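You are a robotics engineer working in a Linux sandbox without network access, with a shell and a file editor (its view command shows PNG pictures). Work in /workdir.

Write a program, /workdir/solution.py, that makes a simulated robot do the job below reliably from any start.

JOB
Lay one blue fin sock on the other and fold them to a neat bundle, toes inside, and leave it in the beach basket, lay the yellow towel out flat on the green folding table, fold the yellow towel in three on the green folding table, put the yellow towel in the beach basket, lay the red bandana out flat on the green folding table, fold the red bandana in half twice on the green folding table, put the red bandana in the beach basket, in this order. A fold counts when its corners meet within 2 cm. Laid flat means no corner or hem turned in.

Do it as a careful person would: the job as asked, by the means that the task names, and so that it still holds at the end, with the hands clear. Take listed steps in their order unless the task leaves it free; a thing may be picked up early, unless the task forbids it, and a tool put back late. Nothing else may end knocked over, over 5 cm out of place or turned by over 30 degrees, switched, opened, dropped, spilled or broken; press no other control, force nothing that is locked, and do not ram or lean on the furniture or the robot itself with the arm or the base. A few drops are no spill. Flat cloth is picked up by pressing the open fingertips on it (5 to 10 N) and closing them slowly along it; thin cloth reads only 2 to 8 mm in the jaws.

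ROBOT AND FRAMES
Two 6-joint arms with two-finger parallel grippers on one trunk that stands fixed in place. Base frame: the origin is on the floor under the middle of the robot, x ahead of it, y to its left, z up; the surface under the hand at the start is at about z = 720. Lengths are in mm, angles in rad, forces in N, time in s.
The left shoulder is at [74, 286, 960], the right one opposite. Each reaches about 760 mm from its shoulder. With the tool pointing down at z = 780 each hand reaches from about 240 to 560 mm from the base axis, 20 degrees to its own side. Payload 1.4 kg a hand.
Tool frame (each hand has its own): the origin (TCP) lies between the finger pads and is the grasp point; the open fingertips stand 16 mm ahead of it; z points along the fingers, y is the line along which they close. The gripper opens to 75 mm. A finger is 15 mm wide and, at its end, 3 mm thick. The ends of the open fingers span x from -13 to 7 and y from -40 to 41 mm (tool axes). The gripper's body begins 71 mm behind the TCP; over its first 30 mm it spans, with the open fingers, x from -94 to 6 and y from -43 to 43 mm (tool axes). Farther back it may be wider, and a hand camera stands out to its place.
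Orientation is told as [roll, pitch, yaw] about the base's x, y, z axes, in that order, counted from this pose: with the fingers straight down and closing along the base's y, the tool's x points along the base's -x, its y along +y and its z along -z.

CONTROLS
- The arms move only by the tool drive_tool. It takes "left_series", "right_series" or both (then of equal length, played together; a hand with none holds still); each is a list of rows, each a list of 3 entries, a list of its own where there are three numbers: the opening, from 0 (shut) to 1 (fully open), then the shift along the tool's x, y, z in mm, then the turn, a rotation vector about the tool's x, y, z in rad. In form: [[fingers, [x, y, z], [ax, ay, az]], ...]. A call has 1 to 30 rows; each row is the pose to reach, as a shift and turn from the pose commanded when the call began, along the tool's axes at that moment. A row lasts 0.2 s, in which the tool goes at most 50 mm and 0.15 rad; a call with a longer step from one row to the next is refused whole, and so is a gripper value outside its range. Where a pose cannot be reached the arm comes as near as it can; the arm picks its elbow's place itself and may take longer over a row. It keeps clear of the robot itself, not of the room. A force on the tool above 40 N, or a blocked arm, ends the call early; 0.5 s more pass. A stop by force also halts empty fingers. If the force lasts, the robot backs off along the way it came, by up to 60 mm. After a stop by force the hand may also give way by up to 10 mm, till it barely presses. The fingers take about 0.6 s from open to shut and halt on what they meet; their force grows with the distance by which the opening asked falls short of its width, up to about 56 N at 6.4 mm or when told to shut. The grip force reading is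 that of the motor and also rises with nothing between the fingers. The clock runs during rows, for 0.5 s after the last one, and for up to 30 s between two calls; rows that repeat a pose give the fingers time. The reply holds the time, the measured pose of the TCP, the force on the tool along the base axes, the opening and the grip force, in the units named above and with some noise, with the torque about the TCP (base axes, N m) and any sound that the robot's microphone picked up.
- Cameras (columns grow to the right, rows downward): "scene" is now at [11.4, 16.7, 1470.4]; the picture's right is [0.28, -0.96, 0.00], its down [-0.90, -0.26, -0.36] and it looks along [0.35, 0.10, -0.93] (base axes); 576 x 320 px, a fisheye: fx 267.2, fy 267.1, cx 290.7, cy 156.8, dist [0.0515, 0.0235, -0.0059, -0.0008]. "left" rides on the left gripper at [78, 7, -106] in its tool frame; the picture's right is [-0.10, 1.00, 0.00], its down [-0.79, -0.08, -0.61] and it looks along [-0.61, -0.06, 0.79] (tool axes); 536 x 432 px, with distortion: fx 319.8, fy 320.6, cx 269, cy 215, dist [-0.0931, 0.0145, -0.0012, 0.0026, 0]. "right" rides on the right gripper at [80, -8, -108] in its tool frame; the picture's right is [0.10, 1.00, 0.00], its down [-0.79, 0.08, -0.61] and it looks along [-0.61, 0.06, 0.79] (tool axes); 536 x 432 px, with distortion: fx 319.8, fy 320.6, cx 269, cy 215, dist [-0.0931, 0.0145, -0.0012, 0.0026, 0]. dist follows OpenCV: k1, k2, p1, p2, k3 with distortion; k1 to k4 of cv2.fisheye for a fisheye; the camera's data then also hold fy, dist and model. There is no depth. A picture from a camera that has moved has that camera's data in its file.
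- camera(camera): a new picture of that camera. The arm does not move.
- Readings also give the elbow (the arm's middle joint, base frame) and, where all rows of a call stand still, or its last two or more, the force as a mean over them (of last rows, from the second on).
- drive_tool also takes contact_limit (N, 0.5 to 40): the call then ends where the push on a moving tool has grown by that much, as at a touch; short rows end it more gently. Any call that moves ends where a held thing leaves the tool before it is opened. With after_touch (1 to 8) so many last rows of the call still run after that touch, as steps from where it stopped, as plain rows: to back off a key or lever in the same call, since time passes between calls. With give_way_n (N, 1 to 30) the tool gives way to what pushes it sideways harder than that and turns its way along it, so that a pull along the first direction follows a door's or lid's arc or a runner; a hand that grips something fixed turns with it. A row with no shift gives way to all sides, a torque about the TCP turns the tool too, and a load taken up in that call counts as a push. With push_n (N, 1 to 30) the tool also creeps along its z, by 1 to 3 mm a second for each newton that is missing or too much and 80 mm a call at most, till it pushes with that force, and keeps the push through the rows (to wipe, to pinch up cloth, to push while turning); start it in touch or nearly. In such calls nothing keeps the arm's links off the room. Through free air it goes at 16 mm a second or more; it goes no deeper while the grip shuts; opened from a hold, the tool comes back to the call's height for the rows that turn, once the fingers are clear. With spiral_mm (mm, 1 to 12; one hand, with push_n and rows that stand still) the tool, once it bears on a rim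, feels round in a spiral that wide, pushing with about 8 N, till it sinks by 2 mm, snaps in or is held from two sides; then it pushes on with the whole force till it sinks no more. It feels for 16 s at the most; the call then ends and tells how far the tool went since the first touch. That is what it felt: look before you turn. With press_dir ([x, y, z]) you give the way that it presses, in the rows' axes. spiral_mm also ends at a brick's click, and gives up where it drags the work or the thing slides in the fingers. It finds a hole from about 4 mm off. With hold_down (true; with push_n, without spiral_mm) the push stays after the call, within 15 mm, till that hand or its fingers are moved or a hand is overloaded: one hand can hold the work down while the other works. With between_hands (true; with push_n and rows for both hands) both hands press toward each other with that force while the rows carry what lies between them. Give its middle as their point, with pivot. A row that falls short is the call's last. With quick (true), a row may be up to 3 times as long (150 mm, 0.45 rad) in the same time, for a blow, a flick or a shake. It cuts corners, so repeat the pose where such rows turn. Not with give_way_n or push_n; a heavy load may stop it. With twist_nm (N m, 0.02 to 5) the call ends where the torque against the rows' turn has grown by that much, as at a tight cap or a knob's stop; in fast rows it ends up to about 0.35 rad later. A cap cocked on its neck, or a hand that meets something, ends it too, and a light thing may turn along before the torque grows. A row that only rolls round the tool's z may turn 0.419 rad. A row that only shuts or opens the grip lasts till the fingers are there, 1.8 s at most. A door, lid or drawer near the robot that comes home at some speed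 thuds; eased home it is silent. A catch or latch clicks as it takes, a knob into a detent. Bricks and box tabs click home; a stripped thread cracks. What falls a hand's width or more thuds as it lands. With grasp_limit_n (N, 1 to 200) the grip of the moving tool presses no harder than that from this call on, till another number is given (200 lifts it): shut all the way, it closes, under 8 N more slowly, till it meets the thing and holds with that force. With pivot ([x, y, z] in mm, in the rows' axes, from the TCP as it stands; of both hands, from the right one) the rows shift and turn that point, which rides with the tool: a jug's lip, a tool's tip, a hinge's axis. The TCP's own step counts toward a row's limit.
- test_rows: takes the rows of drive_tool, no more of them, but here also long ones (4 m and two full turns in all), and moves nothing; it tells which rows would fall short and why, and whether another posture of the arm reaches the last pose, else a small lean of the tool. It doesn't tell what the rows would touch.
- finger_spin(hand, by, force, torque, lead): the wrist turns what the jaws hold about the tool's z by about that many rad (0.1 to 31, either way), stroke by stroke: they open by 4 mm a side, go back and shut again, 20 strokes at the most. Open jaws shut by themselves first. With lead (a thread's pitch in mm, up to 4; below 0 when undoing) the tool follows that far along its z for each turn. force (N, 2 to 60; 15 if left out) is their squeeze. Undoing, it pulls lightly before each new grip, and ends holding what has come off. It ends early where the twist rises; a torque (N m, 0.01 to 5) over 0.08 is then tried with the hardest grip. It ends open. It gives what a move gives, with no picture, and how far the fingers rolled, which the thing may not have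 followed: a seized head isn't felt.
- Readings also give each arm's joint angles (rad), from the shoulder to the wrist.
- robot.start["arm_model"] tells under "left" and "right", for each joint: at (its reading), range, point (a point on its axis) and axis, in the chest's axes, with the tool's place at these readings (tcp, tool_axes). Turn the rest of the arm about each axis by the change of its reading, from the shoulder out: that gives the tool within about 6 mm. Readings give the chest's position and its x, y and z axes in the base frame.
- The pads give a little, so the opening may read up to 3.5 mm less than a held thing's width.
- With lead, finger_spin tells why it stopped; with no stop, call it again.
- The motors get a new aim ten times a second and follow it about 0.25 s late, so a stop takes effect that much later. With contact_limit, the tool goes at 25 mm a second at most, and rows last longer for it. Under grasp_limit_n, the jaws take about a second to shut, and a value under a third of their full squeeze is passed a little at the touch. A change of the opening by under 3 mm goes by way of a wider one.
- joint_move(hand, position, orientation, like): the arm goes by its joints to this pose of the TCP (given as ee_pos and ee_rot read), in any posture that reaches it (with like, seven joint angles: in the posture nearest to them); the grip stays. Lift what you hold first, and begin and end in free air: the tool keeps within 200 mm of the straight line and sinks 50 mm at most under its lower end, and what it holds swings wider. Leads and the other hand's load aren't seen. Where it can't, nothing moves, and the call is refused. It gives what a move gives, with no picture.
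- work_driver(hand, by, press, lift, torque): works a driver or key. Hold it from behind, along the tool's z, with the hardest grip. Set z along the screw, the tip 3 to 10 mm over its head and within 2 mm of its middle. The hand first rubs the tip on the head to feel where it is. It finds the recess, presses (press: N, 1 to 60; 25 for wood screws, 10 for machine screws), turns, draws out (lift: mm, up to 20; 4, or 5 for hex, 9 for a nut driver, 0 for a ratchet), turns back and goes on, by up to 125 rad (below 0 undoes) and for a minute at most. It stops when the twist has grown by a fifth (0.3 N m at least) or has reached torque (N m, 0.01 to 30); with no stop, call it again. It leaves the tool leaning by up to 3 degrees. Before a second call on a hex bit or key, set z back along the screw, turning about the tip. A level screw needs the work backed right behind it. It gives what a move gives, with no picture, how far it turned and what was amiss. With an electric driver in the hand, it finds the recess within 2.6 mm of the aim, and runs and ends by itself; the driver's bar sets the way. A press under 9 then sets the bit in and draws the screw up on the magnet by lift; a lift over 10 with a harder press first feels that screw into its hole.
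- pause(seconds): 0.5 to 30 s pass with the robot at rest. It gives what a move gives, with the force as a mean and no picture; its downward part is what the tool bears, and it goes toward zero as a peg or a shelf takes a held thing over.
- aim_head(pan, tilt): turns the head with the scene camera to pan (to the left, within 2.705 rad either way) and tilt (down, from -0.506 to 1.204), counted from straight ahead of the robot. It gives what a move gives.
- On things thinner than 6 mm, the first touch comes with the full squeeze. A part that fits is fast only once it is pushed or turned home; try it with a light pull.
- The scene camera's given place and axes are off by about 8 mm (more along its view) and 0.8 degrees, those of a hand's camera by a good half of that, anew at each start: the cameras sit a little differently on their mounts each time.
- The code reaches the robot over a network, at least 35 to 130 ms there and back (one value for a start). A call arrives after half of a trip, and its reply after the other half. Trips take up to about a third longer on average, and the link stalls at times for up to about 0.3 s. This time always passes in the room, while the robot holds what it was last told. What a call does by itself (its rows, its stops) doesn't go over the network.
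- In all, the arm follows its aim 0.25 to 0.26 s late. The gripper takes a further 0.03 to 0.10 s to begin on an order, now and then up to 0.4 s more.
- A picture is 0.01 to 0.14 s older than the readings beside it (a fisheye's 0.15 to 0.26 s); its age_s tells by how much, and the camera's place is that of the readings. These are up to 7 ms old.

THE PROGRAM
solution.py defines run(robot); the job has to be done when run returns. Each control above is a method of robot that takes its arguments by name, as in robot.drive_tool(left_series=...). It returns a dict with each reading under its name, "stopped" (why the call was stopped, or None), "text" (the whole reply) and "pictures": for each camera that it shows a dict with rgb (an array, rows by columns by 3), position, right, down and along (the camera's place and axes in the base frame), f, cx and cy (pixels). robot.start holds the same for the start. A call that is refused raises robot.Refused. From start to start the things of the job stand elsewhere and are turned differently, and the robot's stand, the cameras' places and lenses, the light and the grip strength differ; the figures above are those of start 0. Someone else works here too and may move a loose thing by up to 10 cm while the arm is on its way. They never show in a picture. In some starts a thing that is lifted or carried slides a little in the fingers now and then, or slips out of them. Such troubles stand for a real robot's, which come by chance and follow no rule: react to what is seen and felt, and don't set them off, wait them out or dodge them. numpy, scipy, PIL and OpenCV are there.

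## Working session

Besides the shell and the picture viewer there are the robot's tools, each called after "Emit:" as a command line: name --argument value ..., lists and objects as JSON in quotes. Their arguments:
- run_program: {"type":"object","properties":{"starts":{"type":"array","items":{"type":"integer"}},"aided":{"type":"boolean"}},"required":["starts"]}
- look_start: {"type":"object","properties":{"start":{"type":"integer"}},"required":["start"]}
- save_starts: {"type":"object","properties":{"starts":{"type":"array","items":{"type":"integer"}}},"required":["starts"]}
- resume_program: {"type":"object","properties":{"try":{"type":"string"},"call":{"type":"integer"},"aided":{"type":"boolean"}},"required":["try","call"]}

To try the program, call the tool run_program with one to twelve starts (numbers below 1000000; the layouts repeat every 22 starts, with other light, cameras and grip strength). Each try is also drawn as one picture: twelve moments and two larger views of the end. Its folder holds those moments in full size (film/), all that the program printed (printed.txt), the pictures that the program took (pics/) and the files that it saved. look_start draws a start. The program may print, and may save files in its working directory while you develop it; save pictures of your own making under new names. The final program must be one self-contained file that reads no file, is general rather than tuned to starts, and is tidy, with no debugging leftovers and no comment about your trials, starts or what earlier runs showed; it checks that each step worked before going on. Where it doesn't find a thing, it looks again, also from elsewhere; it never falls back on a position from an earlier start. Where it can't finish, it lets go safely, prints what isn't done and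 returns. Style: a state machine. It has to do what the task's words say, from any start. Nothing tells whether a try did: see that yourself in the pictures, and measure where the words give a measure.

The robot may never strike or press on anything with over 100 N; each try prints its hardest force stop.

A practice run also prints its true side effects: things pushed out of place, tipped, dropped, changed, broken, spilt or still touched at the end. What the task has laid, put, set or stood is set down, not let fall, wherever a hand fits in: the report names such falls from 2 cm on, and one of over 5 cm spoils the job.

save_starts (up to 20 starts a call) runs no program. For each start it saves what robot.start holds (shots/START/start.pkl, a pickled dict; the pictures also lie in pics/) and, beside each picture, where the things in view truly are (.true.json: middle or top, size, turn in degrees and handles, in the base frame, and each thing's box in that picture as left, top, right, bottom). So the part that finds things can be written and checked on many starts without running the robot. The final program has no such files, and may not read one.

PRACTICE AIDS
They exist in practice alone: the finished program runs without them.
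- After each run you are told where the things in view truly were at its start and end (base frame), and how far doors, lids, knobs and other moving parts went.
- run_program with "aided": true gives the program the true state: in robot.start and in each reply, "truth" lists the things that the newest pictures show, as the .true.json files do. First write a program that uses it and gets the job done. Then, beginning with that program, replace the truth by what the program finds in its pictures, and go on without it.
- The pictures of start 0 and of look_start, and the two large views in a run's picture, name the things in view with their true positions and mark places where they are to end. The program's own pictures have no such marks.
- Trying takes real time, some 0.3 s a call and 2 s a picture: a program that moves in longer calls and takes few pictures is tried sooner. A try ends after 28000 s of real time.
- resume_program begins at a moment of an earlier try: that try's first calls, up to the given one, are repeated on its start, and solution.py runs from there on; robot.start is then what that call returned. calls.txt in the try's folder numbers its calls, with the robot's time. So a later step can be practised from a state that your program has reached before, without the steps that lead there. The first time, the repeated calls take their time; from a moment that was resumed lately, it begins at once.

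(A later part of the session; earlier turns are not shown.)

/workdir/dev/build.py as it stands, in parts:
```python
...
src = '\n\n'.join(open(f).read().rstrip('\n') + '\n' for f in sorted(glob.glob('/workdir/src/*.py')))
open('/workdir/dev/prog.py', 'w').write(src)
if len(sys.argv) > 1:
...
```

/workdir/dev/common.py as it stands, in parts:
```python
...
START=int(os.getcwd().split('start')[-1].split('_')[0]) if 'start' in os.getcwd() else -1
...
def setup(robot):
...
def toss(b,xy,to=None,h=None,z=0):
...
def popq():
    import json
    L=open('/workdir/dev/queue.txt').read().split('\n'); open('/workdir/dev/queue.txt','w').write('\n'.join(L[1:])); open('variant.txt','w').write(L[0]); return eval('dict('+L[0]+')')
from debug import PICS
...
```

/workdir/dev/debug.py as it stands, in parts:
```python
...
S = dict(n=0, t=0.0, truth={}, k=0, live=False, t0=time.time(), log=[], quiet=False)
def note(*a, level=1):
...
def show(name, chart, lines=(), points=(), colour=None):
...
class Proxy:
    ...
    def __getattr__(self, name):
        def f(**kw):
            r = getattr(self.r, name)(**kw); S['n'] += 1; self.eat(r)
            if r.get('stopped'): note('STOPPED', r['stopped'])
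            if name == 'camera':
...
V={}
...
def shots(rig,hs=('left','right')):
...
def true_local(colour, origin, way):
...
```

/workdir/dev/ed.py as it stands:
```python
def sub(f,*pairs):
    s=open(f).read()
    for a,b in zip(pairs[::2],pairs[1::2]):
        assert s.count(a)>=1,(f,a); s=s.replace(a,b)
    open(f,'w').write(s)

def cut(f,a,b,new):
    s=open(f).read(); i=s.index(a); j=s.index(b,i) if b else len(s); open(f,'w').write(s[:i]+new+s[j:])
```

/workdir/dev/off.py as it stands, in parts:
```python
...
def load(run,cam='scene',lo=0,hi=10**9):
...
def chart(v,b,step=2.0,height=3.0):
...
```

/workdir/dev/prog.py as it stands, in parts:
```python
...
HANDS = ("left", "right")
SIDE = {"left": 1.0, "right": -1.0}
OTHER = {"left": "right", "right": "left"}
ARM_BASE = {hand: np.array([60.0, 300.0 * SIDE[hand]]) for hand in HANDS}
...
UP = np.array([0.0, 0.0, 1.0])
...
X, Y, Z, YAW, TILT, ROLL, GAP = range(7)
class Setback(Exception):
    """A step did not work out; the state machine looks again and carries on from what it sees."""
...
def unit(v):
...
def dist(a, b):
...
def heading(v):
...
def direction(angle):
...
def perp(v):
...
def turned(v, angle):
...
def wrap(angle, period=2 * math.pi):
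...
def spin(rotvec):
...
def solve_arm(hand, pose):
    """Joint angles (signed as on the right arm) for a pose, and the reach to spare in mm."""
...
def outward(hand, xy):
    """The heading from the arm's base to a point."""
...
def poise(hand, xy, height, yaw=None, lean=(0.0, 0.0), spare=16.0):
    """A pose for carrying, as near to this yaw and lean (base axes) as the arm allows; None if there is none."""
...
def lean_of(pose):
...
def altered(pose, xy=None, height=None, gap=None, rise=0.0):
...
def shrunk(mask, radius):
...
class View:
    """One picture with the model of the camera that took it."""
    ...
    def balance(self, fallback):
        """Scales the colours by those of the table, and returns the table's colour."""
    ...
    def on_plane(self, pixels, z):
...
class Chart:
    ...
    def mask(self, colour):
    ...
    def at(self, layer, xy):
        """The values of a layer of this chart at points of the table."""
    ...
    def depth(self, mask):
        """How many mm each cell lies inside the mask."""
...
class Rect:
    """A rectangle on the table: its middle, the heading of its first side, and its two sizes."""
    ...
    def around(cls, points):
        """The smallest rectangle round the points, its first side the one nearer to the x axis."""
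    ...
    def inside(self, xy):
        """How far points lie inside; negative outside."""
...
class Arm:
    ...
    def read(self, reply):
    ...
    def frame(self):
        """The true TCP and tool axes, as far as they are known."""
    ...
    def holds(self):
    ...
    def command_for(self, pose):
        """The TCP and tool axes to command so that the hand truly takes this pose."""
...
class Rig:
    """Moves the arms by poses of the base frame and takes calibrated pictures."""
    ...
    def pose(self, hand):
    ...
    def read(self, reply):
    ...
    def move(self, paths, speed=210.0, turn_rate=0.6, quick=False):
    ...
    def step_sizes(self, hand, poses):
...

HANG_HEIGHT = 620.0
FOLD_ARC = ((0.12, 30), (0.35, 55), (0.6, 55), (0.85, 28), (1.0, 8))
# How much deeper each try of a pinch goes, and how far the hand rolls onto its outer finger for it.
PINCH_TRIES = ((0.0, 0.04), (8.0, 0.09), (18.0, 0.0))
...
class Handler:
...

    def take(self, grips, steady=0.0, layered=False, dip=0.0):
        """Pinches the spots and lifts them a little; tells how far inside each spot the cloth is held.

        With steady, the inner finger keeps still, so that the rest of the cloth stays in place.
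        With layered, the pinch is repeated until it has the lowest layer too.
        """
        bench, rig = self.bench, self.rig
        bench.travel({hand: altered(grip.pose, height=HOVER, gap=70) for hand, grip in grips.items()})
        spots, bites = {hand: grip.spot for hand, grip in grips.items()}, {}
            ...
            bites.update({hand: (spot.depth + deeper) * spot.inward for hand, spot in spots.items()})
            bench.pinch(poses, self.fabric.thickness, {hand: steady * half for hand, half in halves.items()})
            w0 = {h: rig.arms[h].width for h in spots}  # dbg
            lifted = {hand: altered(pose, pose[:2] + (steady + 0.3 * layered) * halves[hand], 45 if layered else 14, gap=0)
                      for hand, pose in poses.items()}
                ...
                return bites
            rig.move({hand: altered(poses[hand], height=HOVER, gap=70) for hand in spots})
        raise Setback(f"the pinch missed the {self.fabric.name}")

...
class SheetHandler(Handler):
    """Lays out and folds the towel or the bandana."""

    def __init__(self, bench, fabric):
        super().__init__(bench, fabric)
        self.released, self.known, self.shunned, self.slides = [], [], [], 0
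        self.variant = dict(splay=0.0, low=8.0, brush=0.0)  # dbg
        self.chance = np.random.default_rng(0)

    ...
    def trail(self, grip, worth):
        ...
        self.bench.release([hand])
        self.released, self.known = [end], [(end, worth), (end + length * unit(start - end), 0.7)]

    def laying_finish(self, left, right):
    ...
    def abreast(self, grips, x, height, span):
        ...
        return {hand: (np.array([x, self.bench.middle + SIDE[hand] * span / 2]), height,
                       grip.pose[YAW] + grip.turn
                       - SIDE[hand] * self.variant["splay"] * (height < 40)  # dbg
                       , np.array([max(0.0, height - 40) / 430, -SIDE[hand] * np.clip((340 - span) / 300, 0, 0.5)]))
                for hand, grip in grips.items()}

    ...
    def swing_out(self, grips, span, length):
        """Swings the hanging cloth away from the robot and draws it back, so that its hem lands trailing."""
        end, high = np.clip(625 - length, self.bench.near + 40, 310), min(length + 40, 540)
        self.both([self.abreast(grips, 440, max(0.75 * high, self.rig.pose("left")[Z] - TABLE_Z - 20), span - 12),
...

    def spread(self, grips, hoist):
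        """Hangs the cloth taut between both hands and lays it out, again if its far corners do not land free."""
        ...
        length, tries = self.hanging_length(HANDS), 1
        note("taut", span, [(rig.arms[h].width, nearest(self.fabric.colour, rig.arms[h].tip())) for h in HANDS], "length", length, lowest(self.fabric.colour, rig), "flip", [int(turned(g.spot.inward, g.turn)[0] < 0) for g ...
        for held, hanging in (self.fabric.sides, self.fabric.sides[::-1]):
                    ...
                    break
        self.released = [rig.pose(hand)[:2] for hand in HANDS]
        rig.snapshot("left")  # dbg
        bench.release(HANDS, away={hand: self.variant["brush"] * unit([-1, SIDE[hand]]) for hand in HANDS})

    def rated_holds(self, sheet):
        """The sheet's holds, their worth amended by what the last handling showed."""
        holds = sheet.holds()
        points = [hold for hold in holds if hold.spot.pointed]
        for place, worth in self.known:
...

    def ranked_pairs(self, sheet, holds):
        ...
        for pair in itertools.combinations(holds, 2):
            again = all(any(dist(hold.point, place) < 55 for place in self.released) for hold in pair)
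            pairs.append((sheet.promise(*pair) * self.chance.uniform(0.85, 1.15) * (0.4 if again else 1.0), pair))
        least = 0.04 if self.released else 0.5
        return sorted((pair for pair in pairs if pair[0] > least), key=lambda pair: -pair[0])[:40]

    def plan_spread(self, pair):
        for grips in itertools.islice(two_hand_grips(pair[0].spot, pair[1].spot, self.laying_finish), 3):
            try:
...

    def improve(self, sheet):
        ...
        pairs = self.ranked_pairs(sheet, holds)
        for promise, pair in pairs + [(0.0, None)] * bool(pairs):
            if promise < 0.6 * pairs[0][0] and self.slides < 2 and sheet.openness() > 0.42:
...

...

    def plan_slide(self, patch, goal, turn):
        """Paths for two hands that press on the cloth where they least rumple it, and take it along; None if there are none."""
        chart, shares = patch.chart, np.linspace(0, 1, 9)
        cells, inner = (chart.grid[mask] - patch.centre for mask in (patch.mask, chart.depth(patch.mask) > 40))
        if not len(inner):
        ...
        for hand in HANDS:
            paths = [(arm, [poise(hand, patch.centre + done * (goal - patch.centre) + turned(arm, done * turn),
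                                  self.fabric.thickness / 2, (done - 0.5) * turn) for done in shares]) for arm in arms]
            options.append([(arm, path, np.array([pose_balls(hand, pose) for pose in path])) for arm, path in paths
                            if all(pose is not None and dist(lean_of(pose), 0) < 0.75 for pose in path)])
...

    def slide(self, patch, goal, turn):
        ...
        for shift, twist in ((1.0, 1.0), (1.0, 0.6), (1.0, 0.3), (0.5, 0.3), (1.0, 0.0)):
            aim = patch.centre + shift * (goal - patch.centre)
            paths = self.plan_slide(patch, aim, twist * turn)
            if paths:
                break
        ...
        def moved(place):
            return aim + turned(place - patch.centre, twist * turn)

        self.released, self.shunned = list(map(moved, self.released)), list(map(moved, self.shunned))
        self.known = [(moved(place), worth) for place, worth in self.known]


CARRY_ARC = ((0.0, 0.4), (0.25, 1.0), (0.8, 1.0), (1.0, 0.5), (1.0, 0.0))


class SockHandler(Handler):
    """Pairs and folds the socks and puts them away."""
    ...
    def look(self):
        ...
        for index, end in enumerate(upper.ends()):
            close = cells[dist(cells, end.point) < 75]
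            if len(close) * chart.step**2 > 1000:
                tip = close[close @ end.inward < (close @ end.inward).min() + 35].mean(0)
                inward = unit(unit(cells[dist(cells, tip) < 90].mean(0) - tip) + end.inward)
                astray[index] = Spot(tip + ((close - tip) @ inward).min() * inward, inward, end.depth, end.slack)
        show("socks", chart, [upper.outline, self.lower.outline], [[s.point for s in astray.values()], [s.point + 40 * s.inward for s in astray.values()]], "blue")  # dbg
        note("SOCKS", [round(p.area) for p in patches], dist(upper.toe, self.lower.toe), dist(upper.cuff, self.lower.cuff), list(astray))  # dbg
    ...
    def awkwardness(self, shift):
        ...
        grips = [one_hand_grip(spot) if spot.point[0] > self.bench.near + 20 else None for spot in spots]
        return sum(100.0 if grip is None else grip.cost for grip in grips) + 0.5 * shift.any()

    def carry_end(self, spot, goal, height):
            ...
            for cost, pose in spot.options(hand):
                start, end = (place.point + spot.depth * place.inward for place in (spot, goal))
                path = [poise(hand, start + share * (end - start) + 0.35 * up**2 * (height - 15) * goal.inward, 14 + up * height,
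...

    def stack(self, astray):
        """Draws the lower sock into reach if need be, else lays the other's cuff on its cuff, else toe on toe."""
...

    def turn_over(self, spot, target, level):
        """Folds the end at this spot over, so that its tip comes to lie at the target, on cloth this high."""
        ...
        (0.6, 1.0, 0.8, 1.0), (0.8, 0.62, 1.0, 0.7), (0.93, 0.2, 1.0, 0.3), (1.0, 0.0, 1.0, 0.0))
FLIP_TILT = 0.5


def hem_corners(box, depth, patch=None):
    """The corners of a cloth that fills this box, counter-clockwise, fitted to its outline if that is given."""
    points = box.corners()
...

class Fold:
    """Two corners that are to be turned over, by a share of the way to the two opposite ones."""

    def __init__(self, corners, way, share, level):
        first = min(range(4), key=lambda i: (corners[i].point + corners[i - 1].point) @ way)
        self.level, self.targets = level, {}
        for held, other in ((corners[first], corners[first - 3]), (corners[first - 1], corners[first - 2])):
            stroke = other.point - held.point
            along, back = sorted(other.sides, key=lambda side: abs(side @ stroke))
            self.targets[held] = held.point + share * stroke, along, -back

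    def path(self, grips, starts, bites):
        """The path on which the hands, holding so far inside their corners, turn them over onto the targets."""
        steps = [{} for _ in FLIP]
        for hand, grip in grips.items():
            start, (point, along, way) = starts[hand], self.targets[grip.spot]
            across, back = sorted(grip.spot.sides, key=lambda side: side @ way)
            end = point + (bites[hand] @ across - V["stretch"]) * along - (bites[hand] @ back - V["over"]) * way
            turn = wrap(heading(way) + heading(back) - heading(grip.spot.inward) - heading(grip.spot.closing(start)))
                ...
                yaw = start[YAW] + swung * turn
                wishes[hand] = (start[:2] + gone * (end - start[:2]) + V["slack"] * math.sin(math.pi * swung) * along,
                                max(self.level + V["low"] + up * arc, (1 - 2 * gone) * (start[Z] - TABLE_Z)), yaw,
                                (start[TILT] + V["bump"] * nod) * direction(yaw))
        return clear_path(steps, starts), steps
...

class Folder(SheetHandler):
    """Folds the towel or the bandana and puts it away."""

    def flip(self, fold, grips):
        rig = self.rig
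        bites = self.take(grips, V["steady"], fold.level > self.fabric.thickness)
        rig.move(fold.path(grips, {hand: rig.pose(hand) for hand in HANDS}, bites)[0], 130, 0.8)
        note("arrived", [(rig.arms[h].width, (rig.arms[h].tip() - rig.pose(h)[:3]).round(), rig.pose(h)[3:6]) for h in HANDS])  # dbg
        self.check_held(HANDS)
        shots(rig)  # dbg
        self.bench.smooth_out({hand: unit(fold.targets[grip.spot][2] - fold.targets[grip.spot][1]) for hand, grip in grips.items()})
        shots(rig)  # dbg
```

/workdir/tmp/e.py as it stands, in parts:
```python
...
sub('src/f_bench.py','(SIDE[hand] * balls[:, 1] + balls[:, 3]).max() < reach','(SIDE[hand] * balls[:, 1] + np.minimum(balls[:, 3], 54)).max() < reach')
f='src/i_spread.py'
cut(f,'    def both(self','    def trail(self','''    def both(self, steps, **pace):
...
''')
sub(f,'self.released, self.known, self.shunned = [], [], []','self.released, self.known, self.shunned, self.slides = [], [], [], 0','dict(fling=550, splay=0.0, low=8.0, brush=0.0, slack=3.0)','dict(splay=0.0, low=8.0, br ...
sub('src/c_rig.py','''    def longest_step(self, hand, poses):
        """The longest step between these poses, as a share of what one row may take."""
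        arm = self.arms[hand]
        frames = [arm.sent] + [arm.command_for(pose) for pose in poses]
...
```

```bash
cd /workdir && cat > tmp/e2.py <<'E'
import sys; sys.path.insert(0,'/workdir/dev')
from ed import *
f='src/i_spread.py'
sub(f,'FOLD_ARC = ((0.12, 30), (0.35, 55), (0.6, 55), (0.85, 28), (1.0, 8))\n','',
'def take(self, grips, steady=0.0, layered=False, dip=0.0):','def take(self, grips, steady=0.0, layered=False, dip=0.0, pad=0.0):',
'''        With layered, the pinch is repeated until it has the lowest layer too.
''','''        With layered, the pinch is repeated until it has the lowest layer too.
        The pad is how much thicker than one layer all that lies under the fingers is.
''','bench.pinch(poses, self.fabric.thickness, {','bench.pinch(poses, self.fabric.thickness + pad, {','45 if layered else 14, gap=0)','45 if layered else 14 + pad, gap=0)',
'altered(grip.pose, height=HOVER, gap=70)','altered(grip.pose, height=HOVER + pad, gap=70)','altered(poses[hand], height=HOVER, gap=70)','altered(poses[hand], height=HOVER + pad, gap=70)',
'''        self.released, self.known, self.shunned, self.slides = [], [], [], 0
        self.variant = dict(splay=0.0, low=8.0, brush=0.0)  # dbg
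''','''        self.released, self.known, self.shunned = [], [], []
        self.diagonal, self.slides = False, 0
        self.way = direction(0.0)
''','''                       grip.pose[YAW] + grip.turn
                       - SIDE[hand] * self.variant["splay"] * (height < 40)  # dbg
                       , np.array(''','''                       grip.pose[YAW] + grip.turn,
                       np.array(''',
'''        self.released, self.known = [end], [(end, worth), (end + length * unit(start - end), 0.7)]
''','''        self.remember([(end, worth)], diagonal=False)
        self.known.append((end + length * unit(start - end), 0.7))

    def remember(self, places, diagonal):
        """Notes where the hands let go, what those holds were worth, and whether they were opposite corners."""
        self.released, self.diagonal = [place for place, _ in places], diagonal
        self.known = [(place, 1.7 if diagonal else worth) for place, worth in places]
        self.shunned, self.slides = [], 0
''','np.clip(625 - length, self.bench.near + 40, 310)','np.clip(640 - length, self.bench.near + 62, 310)',
'def spread(self, grips, hoist):','def spread(self, grips, hoist, worths):',', list(self.variant.values()))',')',
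'''        self.released = [rig.pose(hand)[:2] for hand in HANDS]
        rig.snapshot("left")  # dbg
        bench.release(HANDS, away={hand: self.variant["brush"] * unit([-1, SIDE[hand]]) for hand in HANDS})
''','''        self.remember([(rig.pose(hand)[:2], worths[grip.spot]) for hand, grip in grips.items()],
                      span > 0.92 * math.hypot(*self.fabric.sides))
        across = {hand: perp(direction(rig.pose(hand)[YAW])) for hand in HANDS}
        bench.smooth_out({hand: way * np.sign(way @ [-1, SIDE[hand]]) for hand, way in across.items()}, sweep=30)
''','''        holds = sheet.holds()
''','''        holds = [hold for hold in sheet.holds() if self.bench.basket.inside(hold.point) < -45]
''','''            again = all(any(dist(hold.point, place) < 55 for place in self.released) for hold in pair)
            pairs.append((sheet.promise(*pair) * self.chance.uniform(0.85, 1.15) * (0.4 if again else 1.0), pair))
''','''            again = sum(any(dist(hold.point, place) < 65 for place in self.released) for hold in pair)
            novelty = (0.1, 1.0, 0.1) if self.diagonal else (1.0, 1.0, 0.4)
            pairs.append((sheet.promise(*pair) * self.chance.uniform(0.85, 1.15) * novelty[again], pair))
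''','''    def plan_spread(self, pair):
        for grips in itertools.islice(two_hand_grips(pair[0].spot, pair[1].spot, self.laying_finish), 3):''','''    def plan_spread(self, first, second):
        for grips in itertools.islice(two_hand_grips(first, second, self.laying_finish), 3):''',
'"""Lays out and folds the towel or the bandana."""','"""Lays out the towel or the bandana, and slides it about on the table."""')
cut(f,'        for promise, pair in pairs + [(0.0, None)]','    def plan_slide','''        options = [(promise, pair, False) for promise, pair in pairs]
        if self.slides < 3 and sheet.openness() > 0.4:
            options += [(0.55 * promise, pair, True) for promise, pair in pairs[:4]]
        for promise, pair, slid in sorted(options, key=lambda option: -option[0]):
            spots = [hold.spot for hold in pair]
            if slid and self.present(sheet.patch, spots):
                return
            plan = None if slid else self.plan_spread(*spots)
            if plan:
                note("pair", promise, pairs[0][0], [round(float(h.worth), 2) for h in pair], [np.r_[g.pose[:2].round(), g.pose[3:5], g.turn] for g in plan[0].values()])  # dbg
                self.shunned += [hold.point for hold in pair]
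                self.spread(*plan, {hold.spot: hold.worth for hold in pair})
                return
        for hold in sorted(holds, key=lambda hold: -hold.worth):
            grip = one_hand_grip(hold.spot)
            if grip:
                note("single", hold.worth, grip.hand, grip.pose[[0, 1, 3, 4]])  # dbg
                self.shunned.append(hold.point)
                self.trail(grip, hold.worth)
                return
        raise Setback(f"the {self.fabric.name} lies out of reach")

    def lay_out(self):
        sheet = self.look()
        if sheet.openness() > 0.8 and sheet.flaw() < 0:
            self.way = sheet.quad().way
            return DONE
        self.improve(sheet)
        return AGAIN

    def make_room(self):
        """Moves the heap of this cloth a step further out of the working space and off the way to the basket."""
        bench, heap = self.bench, self.find()[0]
        centre, entry = np.array([480.0, bench.middle]), bench.by_basket(100, -170)

        def clearance(points):
            return np.minimum(dist(points, centre) - 275, off_line(points, centre + [50, 0], entry) - 165)

        if (clearance(heap.cells()) < -10).mean() < 0.06 + 0.2 * bool(self.shunned):
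            self.shunned = []
            return DONE
        places = self.chart.grid[::8, ::8].reshape(-1, 2)
        places = places[places[:, 0] > bench.near + 55]
        bare = self.chart.at(self.chart.depth(~(shrunk(self.chart.mask("yellow"), 2) & bench.on_table(self.chart))), places)
        free = np.minimum.reduce([bare, bench.table.inside(places), -bench.basket.inside(places)])
        places = places[free > 90]
        room = np.minimum(clearance(places), 130) + 0.2 * free[free > 90] - 0.03 * dist(places, heap.centre)
        reached = {hand: abs(dist(places, ARM_BASE[hand]) - 410) < 180 for hand in HANDS}
        aim = places[np.argmax(np.where(reached["left"] | reached["right"], room, -math.inf))]
        inner = self.chart.grid[self.chart.depth(heap.mask) > 20][::23]
        for hand in sorted(HANDS, key=lambda hand: dist(places[reached[hand]], aim).min(initial=math.inf)):
            grips = (one_hand_grip(Bulk(point, (1, 0), math.pi), [hand]) for point in inner[np.argsort(dist(inner, heap.centre))])
            grip = next((grip for grip in grips if grip), None)
            if grip:
                own, room = places[reached[hand]], room[reached[hand]]
                end = own[dist(own, aim).argmin()]
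                self.shift_heap(grip, own[np.argmax(room - 3 * abs(dist(own, end) - 90))], end)
                self.shunned = [end]
                return AGAIN
        raise Setback(f"the {self.fabric.name} lies out of reach")

    def shift_heap(self, grip, start, end):
        """Lifts the cloth and lowers it into a heap that reaches from start to end."""
        hand = grip.hand
        note("shift", hand, grip.pose[:2], start, end)  # dbg
        self.take({hand: grip}, pad=8.0)
        held = self.rig.pose(hand)
        marks = [(held[:2], 120), (0.7 * held[:2] + 0.3 * start, 400), (start, 480), (start, 260), (end, 110), (end, 35)]
        self.rig.move({hand: [poise(hand, place, height, outward(hand, place) + held[YAW] - outward(hand, held))
                              for place, height in marks]})
        self.bench.release([hand], gap=45)

    # -- sliding

    def present(self, patch, spots):
        """Slides the cloth toward where both hands can take these two spots, if there is such a place."""
        first, second = (spot.point for spot in spots)
        abreast = wrap(math.pi / 2 - heading(first - second), math.pi)
        for turn in (abreast, abreast - math.copysign(math.pi, abreast)):
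            ring, between = (turned(points - patch.centre, turn) for points in (patch.outline, (first + second) / 2))
            nearest_x = np.clip(600 - np.ptp(ring[:, 0]), self.bench.near + 50, 290)
            goal = np.array([nearest_x - ring[:, 0].min(), self.bench.middle - between[1]])
            if ((abs(turn) > 0.2 or dist(goal, patch.centre) > 25)
                    and self.plan_spread(*(spot.carried(patch.centre, goal, turn) for spot in spots))):
                self.slides += 1
                self.slide(patch, goal, np.clip(turn, -1.6, 1.6))
                return True
        return False

''')
sub(f,'''    def plan_slide(self, patch, goal, turn):''','''    def course(self, patch, goal, turn):
        """The places and turns of the cloth's centre on its way to the goal, giving the basket a berth."""
        marks, aside = [(patch.centre, 0.0)], unit(self.bench.by_basket(0, 1) - self.bench.basket.centre)
        for done in np.linspace(0, 1, 9)[1:]:
            place = patch.centre + done * (goal - patch.centre)
            overlap = self.bench.basket.inside(place + turned(patch.outline - patch.centre, done * turn)).max()
            marks.append((place - max(0.0, overlap + 15) * aside, done * turn))
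        return marks

    def plan_slide(self, patch, course):''','''        chart, shares = patch.chart, np.linspace(0, 1, 9)
''','''        chart, (goal, turn) = patch.chart, course[-1]
''','''            paths = [(arm, [poise(hand, patch.centre + done * (goal - patch.centre) + turned(arm, done * turn),
                                  self.fabric.thickness / 2, (done - 0.5) * turn) for done in shares]) for arm in arms]
''','''            paths = [(arm, [poise(hand, place + turned(arm, angle), self.fabric.thickness / 2, angle - turn / 2)
                            for place, angle in course]) for arm in arms]
''','''            aim = patch.centre + shift * (goal - patch.centre)
            paths = self.plan_slide(patch, aim, twist * turn)
''','''            course = self.course(patch, patch.centre + shift * (goal - patch.centre), OVERTURN * twist * turn)
            paths = self.plan_slide(patch, course)
''','return aim + turned(place','return course[-1][0] + turned(place','''        self.known = [(moved(place), worth) for place, worth in self.known]''','''        self.known = [(moved(place), worth) for place, worth in self.known]
        self.way = turned(self.way, twist * turn)''','HANG_HEIGHT = 620.0\n','HANG_HEIGHT = 620.0\nOVERTURN = 1.06\n')

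# ---- folding
f='src/k_fold.py'
cut(f,'def hem_corners','    def path','''class Fold:
    """A cloth's two back corners that are to be turned over, by a share of the way to the two front ones."""

    def __init__(self, quad, share, level):
        self.level, self.targets = level, {}
        for held, other in (quad.corners[:2], quad.corners[:1:-1]):
            along, back = sorted(other.sides, key=lambda side: abs(side @ quad.way))
            target = held.point + share * (other.point - held.point)
            ring = quad.patch.outline - target
            beside = ring[(abs(ring @ back) < 20) & (abs(ring @ along) < 35)]
            if share < 1 and len(beside):
                target = target + (np.median(beside @ along) + 3) * along
            self.targets[held] = target, along, -back

''')
sub(f,'(bites[hand] @ across - V["stretch"]) * along - (bites[hand] @ back - V["over"]) * way','(bites[hand] @ across) * along - (bites[hand] @ back - 4) * way',
'V["H"]','103.0','V["slack"]','8','V["low"]','7','V["bump"]','0.4','FLIP_TILT = 0.5\n','''FLIP_TILT = 0.5
# The way of a hand that draws a folded cloth into the basket: ahead of its middle, aside from it, height, and turn.
DRAW_IN = ((130, -400, 25, 0.0), (90, -290, 25, 0.0), (82, -225, 100, 0.0), (82, -140, 100, 0.0),
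           (72, -50, 80, 0.17), (37, 20, 60, 0.44), (-33, 60, 42, 0.7))
''')
cut(f,'class Folder',None,'''class Folder(SheetHandler):
    """Folds the towel or the bandana and puts it away."""

    def __init__(self, bench, fabric, berth):
        """The berth tells where the held corner ends up in the basket, in the same terms as DRAW_IN."""
        super().__init__(bench, fabric)
        self.berth = berth

    def flip(self, fold, grips):
        rig = self.rig
        bites = self.take(grips, 1.0, fold.level > self.fabric.thickness)
        rig.move(fold.path(grips, {hand: rig.pose(hand) for hand in HANDS}, bites)[0], 130, 0.8)
        note("arrived", [(rig.arms[h].width, (rig.arms[h].tip() - rig.pose(h)[:3]).round(), rig.pose(h)[3:6]) for h in HANDS], level=2)  # dbg
        self.check_held(HANDS)
        shots(rig)  # dbg
        self.bench.smooth_out({hand: unit(fold.targets[grip.spot][2] - fold.targets[grip.spot][1]) for hand, grip in grips.items()})
        shots(rig)  # dbg

    def size_before(self, index):
        """The cloth's size along and across the way of this fold, before it is made."""
        if index == 0:
            return self.fabric.sides[::-1]
        size = self.fabric.creases[index - 1].size
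        return size if self.fabric.creases[index].turn == math.pi else size[::-1]

    def fold(self, index):
        """Slides the cloth to where the hands can make this fold, makes it, or finds it made."""
        crease, patch, bench = self.fabric.creases[index], self.look().patch, self.bench
        way = turned(self.way, -SIDE[bench.basket_hand] * crease.turn)
        quad = Quad(patch, way, self.fabric.bite + 10 * (crease.layers - 1))
        note("QUAD", index, patch.centre.round(), heading(quad.way), quad.sides.round(), quad.nicks().round(), quad.dent(), true_local(self.fabric.colour, quad.points[1], quad.way))  # dbg
        if (abs(quad.excess(crease.size)) < np.tile(V["tol"], 2)).all():
            self.way = quad.way
            return DONE
        if abs(quad.excess(self.size_before(index))).max() > 28:
            self.remember([], diagonal=False)
            return UNDONE
        fold = Fold(quad, crease.share, crease.layers * self.fabric.thickness + crease.layers - 1)
        turn = wrap(crease.toward - heading(quad.way))
        goal = np.array([crease.x, bench.midway(quad.sides[1] / 2 + 45)])
        strain, grips = fold.plan() if abs(turn) < 0.3 else (math.inf, None)
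        if strain < (1.0 if abs(turn) < 0.1 and dist(goal, patch.centre) < 25 else 0.6):
            note("fold", index, strain)  # dbg
            self.flip(fold, grips)
        else:
            self.slide(patch, goal + 10 * unit(goal - patch.centre), turn)
        return AGAIN

    def leading_corner(self, patch):
        """The corner of the last crease on the basket's side, and the way from the cloth's middle to it."""
        quad = Quad(patch, self.way, 45.0)
        corner = quad.corners[0 if self.bench.basket_hand == "left" else 3]
        return corner, heading(corner.point - patch.centre)

    def draw_in(self, corner, bearing, pad=0.0):
        """Pinches the corner that points toward this bearing, and draws the cloth over the rim to its berth."""
        bench, rig, hand = self.bench, self.rig, self.bench.basket_hand
        square = SIDE[hand] * math.pi / 2 + bench.basket.angle - bearing
        end_bearing = outward(hand, bench.by_basket(*self.berth[:2])) - square - SIDE[hand] * self.berth[3]
        grips = [Grip(hand, corner, pose, cost + max(0.0, abs(pose[YAW] - end_bearing) - 1.5)) for cost, pose in corner.options(hand)]
        if not grips:
            raise Setback(f"the {self.fabric.name} lies out of reach")
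        self.take({hand: min(grips, key=lambda grip: grip.cost)}, 0.5, dip=0.04, pad=pad)
        held = rig.pose(hand)
        bench.track_basket()
        aside = (held[:2] - bench.basket.centre) @ bench.basket.axes[1] * SIDE[hand]
        marks = [mark for mark in DRAW_IN if mark[1] > aside + 25] + [self.berth]
        path = [altered(held, height=max(25, 0.6 * marks[0][2]))]
        path += [bench.over_rim(hand, poise(hand, bench.by_basket(*mark[:2]), max(mark[2], self.berth[2]),
                                            held[YAW] + square + SIDE[hand] * mark[3])) for mark in marks]
        note("stow", square, [p[[0, 1, 2, 3]].round(1) for p in path[-2:]], dist(lean_of(path[-1]), 0))  # dbg
        rig.move({hand: path}, speed=100)
        self.check_held([hand])
        across = perp(direction(path[-1][YAW]))
        bench.smooth_out({hand: across * np.sign(across @ (path[-1] - path[-2])[:2])}, sweep=10)

    def stow(self):
        """Turns the folded cloth so that its leading corner points at the basket, or else draws it in."""
        bench, patch = self.bench, self.look().patch
        bench.track_basket()
        corner, bearing = self.leading_corner(patch)
        entry = bench.by_basket(*DRAW_IN[3][:2])
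        goal = np.array([np.clip(entry[0], 440, 520), bench.middle])
        if abs(wrap(heading(entry - patch.centre) - bearing)) > 0.2 or patch.centre[0] < goal[0] - 80:
            turn = wrap(heading(entry - goal) - bearing)
            if not self.slides and self.plan_slide(patch, self.course(patch, goal, 0.6 * OVERTURN * turn)):
                self.slides += 1
                self.slide(patch, goal, turn)
                return AGAIN
        self.draw_in(corner, bearing)
        return DONE

    def check_stowed(self):
        """Sees whether the cloth lies within the rim, and draws it further in if not."""
        bench = self.bench
        patches = bench.look_into_basket(self.fabric.colour)
        share = (bench.basket.inside(patches[0].cells()) > -15).mean() if patches else 0.0
        if patches: show("in" + self.fabric.name, patches[0].chart, [bench.basket.corners(), patches[0].outline], [], self.fabric.colour); note("IN", share, patches[0].area, Quad(patches[0], direction(0)).sides.round(), true_local(self.fabric.colour, bench.basket.centre, bench.basket.axes[0]))  # dbg
        if share > 0.9:
            return DONE
        if share < 0.05:
            return UNDONE
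        berth = bench.by_basket(*self.berth[:2])
        corners = [corner for corner in Quad(patches[0], self.way, 45.0).corners if bench.basket.inside(corner.point) > 35]
        if not corners:
            raise Setback(f"the {self.fabric.name} hangs over the basket's rim")
        corner = min(corners, key=lambda corner: dist(corner.point, berth))
        self.draw_in(corner, heading(corner.point - patches[0].centre), pad=self.berth[2] - 8)
        return AGAIN
''')
sub('src/i_spread.py','''            self.way = sheet.quad().way
''','''            self.way, self.slides = sheet.quad().way, 0
''')

# ---- socks
f='src/j_socks.py'
sub(f,'CARRY_ARC = (','''# ---------------------------------------------------------------- socks: handling

# The ways of a hand that carries a sock's end, and that folds it over: share of the stroke, and height.
FOLD_ARC = ((0.12, 30), (0.35, 55), (0.6, 55), (0.85, 28), (1.0, 8))
CARRY_ARC = (''','''            close = cells[dist(cells, end.point) < 75]
            if len(close) * chart.step**2 > 1000:
                tip = close[close @ end.inward < (close @ end.inward).min() + 35].mean(0)
                inward = unit(unit(cells[dist(cells, tip) < 90].mean(0) - tip) + end.inward)
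                astray[index] = Spot(tip + ((close - tip) @ inward).min() * inward, inward, end.depth, end.slack)
''','''            if (dist(cells, end.point) < 75).sum() * chart.step**2 > 1000:
                astray[index] = end_among(cells, end)
''','''class SockHandler(Handler):''','''def end_among(cells, like):
    """The tip of the strip of cloth that covers these cells about where that spot lies."""
    close = cells[dist(cells, like.point) < dist(cells, like.point).min() + 70]
    tip = close[close @ like.inward < (close @ like.inward).min() + 35].mean(0)
    inward = unit(unit(cells[dist(cells, tip) < 90].mean(0) - tip) + like.inward)
    return Spot(tip + ((close - tip) @ inward).min() * inward, inward, like.depth, like.slack)


class SockHandler(Handler):''','''        return sum(100.0 if grip is None else grip.cost for grip in grips) + 0.5 * shift.any()''','''        return sum(100.0 if grip is None else grip.cost + max(0.0, 260 - grip.spot.point[0]) / 100
                   for grip in grips) + 0.6 * shift.any()''',
'start, end = (place.point + spot.depth * place.inward for place in (spot, goal))','start, end = spot.point + spot.depth * spot.inward, goal.point + (spot.depth - 6) * goal.inward')
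cut(f,'    def stack(self','    def turn_over','''    def stack(self):
        """Draws the lower sock into reach if need be, else lays the other's cuff on its cuff, else toe on toe."""
        astray = self.look()
        if not astray:
            return DONE
        cuff = self.lower.ends()[1]
        shift = min((run * unit(cuff.point - self.lower.centre) for run in range(0, 240, 30)), key=self.awkwardness)
        if shift.any() and len(astray) == 2:
            self.carry_end(cuff, cuff.shifted(shift), 0.0)
        else:
            self.carry_end(astray[max(astray)], self.lower.ends()[max(astray)], 120.0)
        return AGAIN

''')
open(f,'a').write('''
    def fold(self, index):
        """Folds one more toe (index 0) or cuff (1) over the pair's middle third, if one still sticks out."""
        patch, end = self.find()[0], self.lower.ends()[index]
        share, level = ((0.64, 16.0), (0.33, 22.0))[index]
        target, cells = self.lower.point(share), patch.cells()
        out = cells[dist(cells, end.point) < dist(cells, target) - 100]
        show("sockfold", self.chart, [self.lower.outline], [[target], out[::40]], "blue"); note("SOCKFOLD", index, patch.area, len(out) * 4, Rect.around(patch.outline).size.round(), true_local("blue", patch.centre, self.lower.leg))  # dbg
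        if len(out) * self.chart.step**2 < 1200:
            return DONE
        self.turn_over(end_among(out, end), target, level)
        return AGAIN

    def berth(self):
        """Where the bundle goes: into the basket's far outer corner, or its near inner one if that is out of reach."""
        bench = self.bench
        places = [bench.by_basket(*place) for place in ((115, 70), (70, 70), (-115, -65))]
        return next((place for place in places if dist(place, ARM_BASE[bench.basket_hand]) < 650), places[-1])

    def stow(self):
        """Grips the bundle and sets it down in the basket."""
        bench, rig, hand = self.bench, self.rig, self.bench.basket_hand
        patch, axis = self.find()[0], unit(self.lower.point(0.67) - self.lower.point(0.33))
        spot = Bulk(patch.centre, perp(axis), 0.3)
        dip = -0.04
        if V["carry"] == "along": spot = Bulk(patch.centre, axis, 0.3)  # dbg
        if V["carry"] in ("crease", "tips"): w = self.lower.leg if V["carry"] == "crease" else -axis; spot = end_among(patch.cells(), Spot(patch.centre + 70 * w, -w, 60, 0.4)); dip = 0.1  # dbg
        grip = one_hand_grip(spot, [hand])
        if grip is None:
            raise Setback("the socks lie out of reach")
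        self.take({hand: grip}, dip=dip, pad=V["pad"])
        held = rig.pose(hand)
        bench.track_basket()
        place = self.berth() + held[:2] - patch.centre
        rig.move({hand: [poise(hand, held[:2], 170, held[YAW]), poise(hand, place, 170, held[YAW])]}, speed=150)
        shots(rig, [hand]); rig.snapshot("scene")  # dbg
        rig.move({hand: bench.over_rim(hand, poise(hand, place, 18, held[YAW]))}, speed=110)
        self.check_held([hand])
        bench.release([hand], gap=45)
        return DONE

    def check_stowed(self):
        bench = self.bench
        patches = bench.look_into_basket(self.fabric.colour)
        if patches: show("insock", patches[0].chart, [bench.basket.corners(), patches[0].outline], [], "blue"); note("IN", patches[0].area, Rect.around(patches[0].outline).size.round(), true_local("blue", bench.basket.centre, bench.basket.axes[0]))  # dbg
        return DONE if patches and (bench.basket.inside(patches[0].cells()) > -15).mean() > 0.8 else UNDONE
''')
open('src/l_job.py','w').write('''# ---------------------------------------------------------------- the job

class State:
    """A step of the job: what looks and acts, how often it may, and which step to go back to if its start is spoilt."""

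    def __init__(self, name, act, turns, back=None):
        self.name, self.act, self.turns, self.back = name, act, turns, back or name


def sheet_states(sheet):
    name = sheet.fabric.name
    lay_out, stow = f"lay the {name} out flat", f"put the {name} in the basket"
    return [State(lay_out, sheet.lay_out, 40),
            State(f"fold the {name} once", lambda: sheet.fold(0), 16, lay_out),
            State(f"fold the {name} again", lambda: sheet.fold(1), 16, lay_out),
            State(stow, sheet.stow, 6),
            State(f"check the {name} in the basket", sheet.check_stowed, 5, stow)]


def job_states(bench):
    socks = SockHandler(bench)
    towel = Folder(bench, TOWEL, berth=(-135, 72, 18, 0.75))
    bandana = Folder(bench, BANDANA, berth=(-85, 72, 36, 0.75))
    return [State("find the table and the basket", bench.set_up, 3),
            State("lay one sock on the other", socks.stack, 10),
            State("fold the toes in", lambda: socks.fold(0), 6),
            State("fold the cuffs over", lambda: socks.fold(1), 6),
            State("put the socks in the basket", socks.stow, 4),
            State("check the socks in the basket", socks.check_stowed, 4, "put the socks in the basket"),
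            State("make room for the towel", bandana.make_room, 6),
            *sheet_states(towel), *sheet_states(bandana)]


def attempt(action):
    """Tells what an action tells, or None after a setback."""
    try:
        return action()
    except Setback as setback:
        print(f"Setback: {setback}")
        note("SETBACK", setback)  # dbg
        return None


def work_through(bench, states):
    """Runs the state machine, and returns the states that it did not get through."""
    names, index = [state.name for state in states], 0
    while index < len(states) and states[index].turns:
        state = states[index]
        state.turns -= 1
        outcome = attempt(state.act)
        if outcome != AGAIN: note("STATE", state.name, {0: "DONE", 2: "UNDONE", None: "setback"}[outcome])  # dbg
        if outcome is None:
            attempt(bench.let_go)
        elif outcome == DONE:
            index += 1
        elif outcome == UNDONE:
            index = names.index(state.back)
    return names[index:]


def run(robot):
    bench = Bench(Rig(robot))
    left = work_through(bench, job_states(bench))
    attempt(bench.park)
    print("Not done: " + "; ".join(left) if left else "The job is done.")
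''')
E
python3 tmp/e2.py; cat > dev/exp22.py <<'E'
PLAN=eval(open('/workdir/dev/plan.txt').read())
def experiment(robot):
    V.update(tol=(30,40),carry='across',pad=19,real=2400,do='STB'); V.update(PLAN.get('all',{})); V.update(PLAN.get(START,{})); open('variant.txt','w').write(str(PLAN.get(START,'')))
    b=setup(robot); S=job_states(b); st=[]
    if 'S' in V['do']: st+=S[1:6]
    else:
        for i in range(4):
            try: P=Handler(b,SOCKS).find()
            except Setback: break
            for p in P:
                c=p.chart.grid[p.chart.depth(p.mask)>25]; c=c[c[:,0]<590]; toss(b,c[dist(c,p.centre).argmin()],SockHandler(b).berth())
            if len(P)==2: break
    if 'T' in V['do']: st+=S[6:12]
    if 'B' in V['do']:
        if 'T' not in V['do']:
            def away():
                p=Handler(b,TOWEL).find()[0]; h=OTHER[b.basket_hand]; s=Folder(b,TOWEL,None)
                if abs(p.outline[:,1]-b.middle).min()<285: e=np.array([300,SIDE[h]*min(450,(SIDE[h]*b.table.corners()[:,1]).max()-70)]); s.shift_heap(one_hand_grip(Bulk(p.centre,(1,0),3),[h]),e+[90,0],e)
                return DONE
            st+=[State('away',away,2)]
        st+=S[12:]
    note('LEFT',work_through(b,st)); b.park()
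E
python3 - <<'E'
import sys; sys.path.insert(0,'/workdir/dev')
from ed import *
sub('/workdir/dev/debug.py',"""        def f(**kw):
""","""        def f(**kw):
            if time.time() - S['t0'] > V.get('real', 1e9) or os.path.exists('/workdir/dev/STOP'): raise TimeoutError('out of real time')
""")
E
echo '{}' > dev/plan.txt; python3 dev/build.py dev/exp22.py; python3 -m pyflakes dev/prog.py 2>&1 | head
```

```text
python3.13: No module named pyflakes
```

```bash
cd /workdir && cat > dev/fake.py <<'E'
"""dry run: kinematic rig with a painted table"""
import sys,pickle,time,traceback; sys.path.insert(0,'/workdir/dev')
import debug,prog
from prog import *
V.update(tol=(30,40),carry='across',pad=19)
START=pickle.load(open('/workdir/shots/4/start.pkl','rb'))
import glob
HEAD=[m for m in (pickle.load(open(f,'rb')) for f in sorted(glob.glob('/workdir/runs/056_start4/meta/*.pkl'))) if m['camera']=='scene'][0]['picture']
LAY={0:(450,-10,550,400,0),1:(500,60,400,-350,0),2:(500,-140,493,-573,-2),3:(500,-340,400,-750,0),4:(500,-40,562,-427,-4),5:(450,-290,350,-700,0),7:(550,-90,476,-513,2),13:(500,-340,444,-781,-3),14:(500,-40,390,-473,0),16:(450,-10,523,425,5),9:(500,-340,400,-750,0),20:(500,-140,400,-550,0)}
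COL=dict(blue=(30,50,130),yellow=(225,190,50),red=(170,30,35))
class Fake(Rig):
    def __init__(s,lay):
        class R: start=START
        super().__init__(R); tx,ty,bx,by,a=LAY[lay]; s.table=Rect((tx,ty),0,(680,1180)); s.basket=Rect((bx,by),math.radians(a),(396,286)); s.things={}; s.t=0
        R.aim_head=lambda **k:None
    def read(s,r): return r
    def wait(s,t): s.t+=t
    def anchor(s,h): pass
    def play(s,poses,quick=False):
        for h,p in poses.items():
            assert max(s.step_sizes(h,p))<(3.06 if quick else 1.02) and len(p)<=30
            a=s.arms[h]; a.pose=p[-1]; a.sent=a.command_for(p[-1]); a.joints=solve_arm(h,p[-1])[0]; a.width=max(p[-1][GAP],3)
        s.t+=0.6+0.2*len(p)
    def snapshot(s,c):
        if c=='scene':
            R=spin(UP*s.pan); pic={**HEAD,**{k:R@HEAD[k] for k in('position','right','down','along')},'rgb':np.zeros((320,576,3))}
        else:
            t,A=s.arms[c].frame(); k=SIDE[c]; pic={**START['pictures'][c],'position':t+A@[79,7*k,-107],'right':A@[-.1*k,1,0],'down':A@[-.79,-.08*k,-.61],'along':A@[-.61,-.06*k,.79]}
        v=View(pic); H,W=v.rgb.shape[:2]; px=np.mgrid[:H,:W].reshape(2,-1).T[:,::-1]
        top=np.full((2600,1400,3),60,'u1'); P=lambda p:[np.int32(np.round(p+[100,1300]))]
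        cv2.fillPoly(top,P(s.table.corners()),(90,132,112)); cv2.fillPoly(top,P(s.basket.corners()),(135,100,58))
        for k,ps in s.things.items():
            for p in ps: cv2.fillPoly(top,P(p),COL[k])
        v.rgb=cv2.remap(top,np.float32(v.on_plane(px,723)+[100,1300]).reshape(H,W,2),None,cv2.INTER_LINEAR)
        v.rgb[abs(s.basket.inside(v.on_plane(px,760))).reshape(H,W)<4]=(30,120,140); v.balance(np.array([90.,132,112])); return v
def bench(lay):
    b=Bench(Fake(lay)); b.table,b.basket=b.rig.table,b.rig.basket; return b
def tr(name,f):
    t=time.time()
    try: r=f()
    except Setback as e: r='SETBACK %s @%s'%(e,[f.name for f in traceback.extract_tb(e.__traceback__)][1:])
    except Exception: r=traceback.format_exc()[-500:]
    print('  ',name,r,'%.0fs'%(time.time()-t),flush=True); return r
def box(x,y,a,sx,sy): return [Rect((x,y),a,(sx+8,sy+8)).corners()]
E
cat > tmp/t2.py <<'E'
import sys; sys.path.insert(0,'/workdir/dev')
from fake import *
import off
n,v,b0,T=next(off.load('/workdir/runs/056_start4')); c=off.chart(v,b0); SO=[p.outline-[500,-40] for p in c.patches('blue',8000,b0.on_table(c))]
debug.S['quiet']=True
LUMP={0:((309,-422),(609,-442)),1:((640,426),(301,445)),3:((653,96),(385,47)),4:((604,299),(327,296)),5:((561,94),(269,125)),13:((639,35),(341,63)),9:((656,1),(313,-8)),20:((570,242),(291,246)),7:((726,331),(428,295)),16:((321,-359),(624,-412))}
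for lay in map(int,sys.argv[1:]):
    b=bench(lay); W=b.rig.things; S=job_states(b); print('layout',lay,b.middle); k=-1 if lay in(0,16) else 1
    W['blue']=[b.table.centre+k*o for o in SO]; so=S[1].act.__self__
    tr('stack',S[1].act)
    l=so.lower; cuff=l.ends()[1]; sh=min((r*unit(cuff.point-l.centre) for r in range(0,240,30)),key=so.awkwardness); print('   shift',sh); so.lower=l=l.moved(l.centre+sh); W['blue']=[l.outline]
    tr('stack',S[1].act); tr('toes',S[2].act); tr('cuffs',S[3].act); W['blue']=box(*l.point(.5),0,130,90); tr('toes',S[2].act); tr('cuffs',S[3].act)
    for V['carry'] in('across','along','crease','tips'): tr('stow',S[4].act)
    W['blue']=box(*so.berth(),0,130,90); tr('check',S[5].act)
    W['red']=box(*LUMP[lay][0],0,140,250); W['yellow']=box(*LUMP[lay][1],0,200,230)
    for i in range(4):
        if tr('room',S[6].act)!=AGAIN: break
        e=S[6].act.__self__.shunned[0]; print('   ->',e); W['red']=box(*e,0,160,160)
    del W['red']
    for o,col in((7,'yellow'),(12,'red')):
        sp=S[o].act.__self__; F=sp.fabric; W.pop('yellow',0); W[col]=box(390 if o==7 else 450,b.middle,0,*F.sides)
        def slide(patch,goal,turn,f=sp.slide):
            sp.known=[(patch.centre,1)]; w=sp.way; f(patch,goal,turn); t=wrap(heading(sp.way)-heading(w)); e=sp.known[0][0]; e=e-10*unit(e-patch.centre); W[col]=[e+turned(W[col][0]-patch.centre,t)]; print('     slide',goal.round(),round(turn,2),e.round(),round(t,2))
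        def flip(fold,grips,f=sp.flip):
            f(fold,grips); way=list(fold.targets.values())[0][2]; P=W[col][0]; size=F.creases[i].size; c=P.mean(0); c=c+way*(((P-c)@way).max()-4-size[0]/2); W[col]=box(*c,heading(way),*size); print('     flip')
        def draw(*a,f=sp.draw_in,**k):
            f(*a,**k); print('     draw'); W[col]=box(*b.basket.centre,0,*F.creases[1].size[::-1])
        sp.slide,sp.flip,sp.draw_in=slide,flip,draw
        tr('lay',S[o].act)
        for i in range(4):
            for j in range(5):
                if tr(S[o+1+i].name,S[o+1+i].act)!=AGAIN: break
        W[col]=box(*b.by_basket(70,-150),0.7*SIDE[b.basket_hand],*F.creases[1].size); tr('again',S[o+4].act)
E
export OMP_NUM_THREADS=1; (python3 tmp/t2.py 4 0 > tmp/o1.txt 2>&1 &) ; python3 tmp/t2.py 13 1 > tmp/o2.txt 2>&1; sleep 5; paste <(cut -c1-110 tmp/o1.txt) <(cut -c1-130 tmp/o2.txt) | expand -t 70
```

```text
layout 4 4.463440988491698                                            layout 13 -25.0
   stack 1 1s                                                            stack 1 1s
   shift [ 0. -0.]                                                       shift [ 0. -0.]
   stack 0 0s                                                            stack 0 0s
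   toes 1 0s                                                             toes 1 0s
   cuffs 1 0s                                                            cuffs 1 0s
   toes 0 0s                                                             toes 0 0s
   cuffs 0 0s                                                            cuffs 0 0s
   stow 0 0s                                                             stow 0 0s
   stow 0 0s                                                             stow 0 0s
   stow 0 0s                                                             stow 0 0s
   stow 0 0s                                                             stow 0 0s
   check 0 0s                                                            check 0 0s
   room 1 0s                                                             room 1 1s
   -> [642. 380.]                                                        -> [ 258. -528.]
   room 0 0s                                                             room 0 0s
   lay 0 0s                                                              lay 0 0s
     slide [515.  -0.] 1.57 [505.   0.] 1.57                               slide [515.   2.] 1.57 [505.   0.] 1.57
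   fold the towel once 1 1s                                              fold the towel once 1 1s
     flip                                                                  flip
   fold the towel once 1 1s                                              fold the towel once 1 1s
   fold the towel once 0 0s                                              fold the towel once 0 0s
     slide [410.   0.] 0.0 [420.   0.] 0.0                                 slide [410.   0.] 0.0 [420.   0.] 0.0
   fold the towel again 1 1s                                             fold the towel again 1 1s
     flip                                                                  flip
   fold the towel again 1 1s                                             fold the towel again 1 1s
   fold the towel again 0 0s                                             fold the towel again 0 0s
     slide [520.   4.] -0.09 [510.   4.] -0.09                           put the towel in the basket SETBACK the basket is not in view @['stow', 'track_basket', 'matched_rim'] 0s
   put the towel in the basket 1 1s                                      check the towel in the basket 2 0s
     draw                                                                  draw
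   put the towel in the basket 0 1s                                      again 1 0s
   check the towel in the basket 0 0s                                    lay 0 0s
     draw                                                                  slide [477.   1.] 0.0 [470.  -6.] 0.0
   again 1 0s                                                            fold the bandana once 1 1s
   lay 0 0s                                                                flip
     flip                                                                fold the bandana once 1 1s
   fold the bandana once 1 1s                                            fold the bandana once 0 0s
   fold the bandana once 0 0s                                              slide [420.   0.] 1.57 [430.   0.] 1.57
     slide [420.  -0.] 1.57 [430.   0.] 1.57                             fold the bandana again 1 1s
   fold the bandana again 1 1s                                           fold the bandana again SETBACK the pinch missed the bandana @['<lambda>', 'fold', 'flip', 'flip', 'take'] 3s
   fold the bandana again SETBACK the pinch missed the bandana @['<lambda>', 'fold', 'flip', 'flip', 'take'] 3                                 put the bandana in the basket SETBACK the basket is not in view @['stow', 'track_basket', 'matched_rim'] 0s
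     slide [520.   4.] 1.52 [510.   4.] 1.52                             check the bandana in the basket 2 0s
   put the bandana in the basket 1 1s                                    again SETBACK the bandana lies out of reach @['check_stowed', 'draw', 'draw_in'] 0s
     draw                                                             layout 1 68.0
   put the bandana in the basket 0 1s                                    stack 1 1s
   check the bandana in the basket 0 0s                                  shift [ 0. -0.]
   again SETBACK the bandana is not where it was seen @['check_stowed', 'draw', 'draw_in', 'take', 'closer'] 0                                 stack 0 0s
layout 0 -18.0                                                           toes 1 0s
   stack SETBACK no sock lies flat by itself @['stack', 'look'] 0s       cuffs 1 0s
Traceback (most recent call last):                                       toes 0 0s
  File "/workdir/tmp/t2.py", line 11, in <module>                        cuffs 0 0s
    l=so.lower; cuff=l.ends()[1]; sh=min((r*unit(cuff.point-l.centre) for r in range(0,240,30)),key=so.awkward                                 stow 0 0s
AttributeError: 'NoneType' object has no attribute 'ends'                stow 0 0s
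                                                                         stow 0 0s
                                                                         check SETBACK the basket is out of reach @['check_stowed', 'look_into_basket', 'over_rim'] 0s
                                                                         room 0 0s
                                                                         lay 0 0s
                                                                           slide [514.  -5.] -1.57 [505.  -0.] -1.57
                                                                         fold the towel once 1 1s
                                                                           flip
                                                                         fold the towel once 1 1s
                                                                         fold the towel once 0 0s
                                                                           slide [410.  -0.] 0.0 [420.   0.] 0.0
                                                                         fold the towel again 1 1s
                                                                           flip
                                                                         fold the towel again 1 1s
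                                                                         fold the towel again 0 0s
                                                                           slide [485.  68.] -0.51 [476.  64.] -0.51
                                                                         put the towel in the basket 1 1s
                                                                           draw
                                                                         put the towel in the basket 0 1s
                                                                         check the towel in the basket SETBACK the basket is out of reach @['check_stowed', 'look_into_basket', 'over_rim'] 0s
                                                                         again SETBACK the basket is out of reach @['check_stowed', 'look_into_basket', 'over_rim'] 0s
                                                                         lay 0 0s
                                                                           slide [477.  41.] -0.0 [470.  48.] -0.0
                                                                         fold the bandana once 1 1s
                                                                           slide [464.  56.] 0.0 [470.  48.] 0.0
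                                                                         fold the bandana once 1 1s
                                                                           slide [479.  45.] 0.0 [470.  49.] 0.0
                                                                         fold the bandana once 1 1s
                                                                           slide [464.  56.] 0.0 [470.  48.] 0.0
                                                                         fold the bandana once 1 1s
                                                                           slide [463.  41.] 0.0 [470.  49.] 0.0
                                                                         fold the bandana once 1 1s
                                                                         fold the bandana again 2 0s
                                                                           slide [485.  68.] 2.36 [483.  96.] 2.36
                                                                         put the bandana in the basket 1 2s
                                                                           draw
                                                                         put the bandana in the basket 0 1s
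                                                                         check the bandana in the basket SETBACK the basket is out of reach @['check_stowed', 'look_into_basket', 'over_rim'] 0s
                                                                         again SETBACK the basket is out of reach @['check_stowed', 'look_into_basket', 'over_rim'] 0s
```

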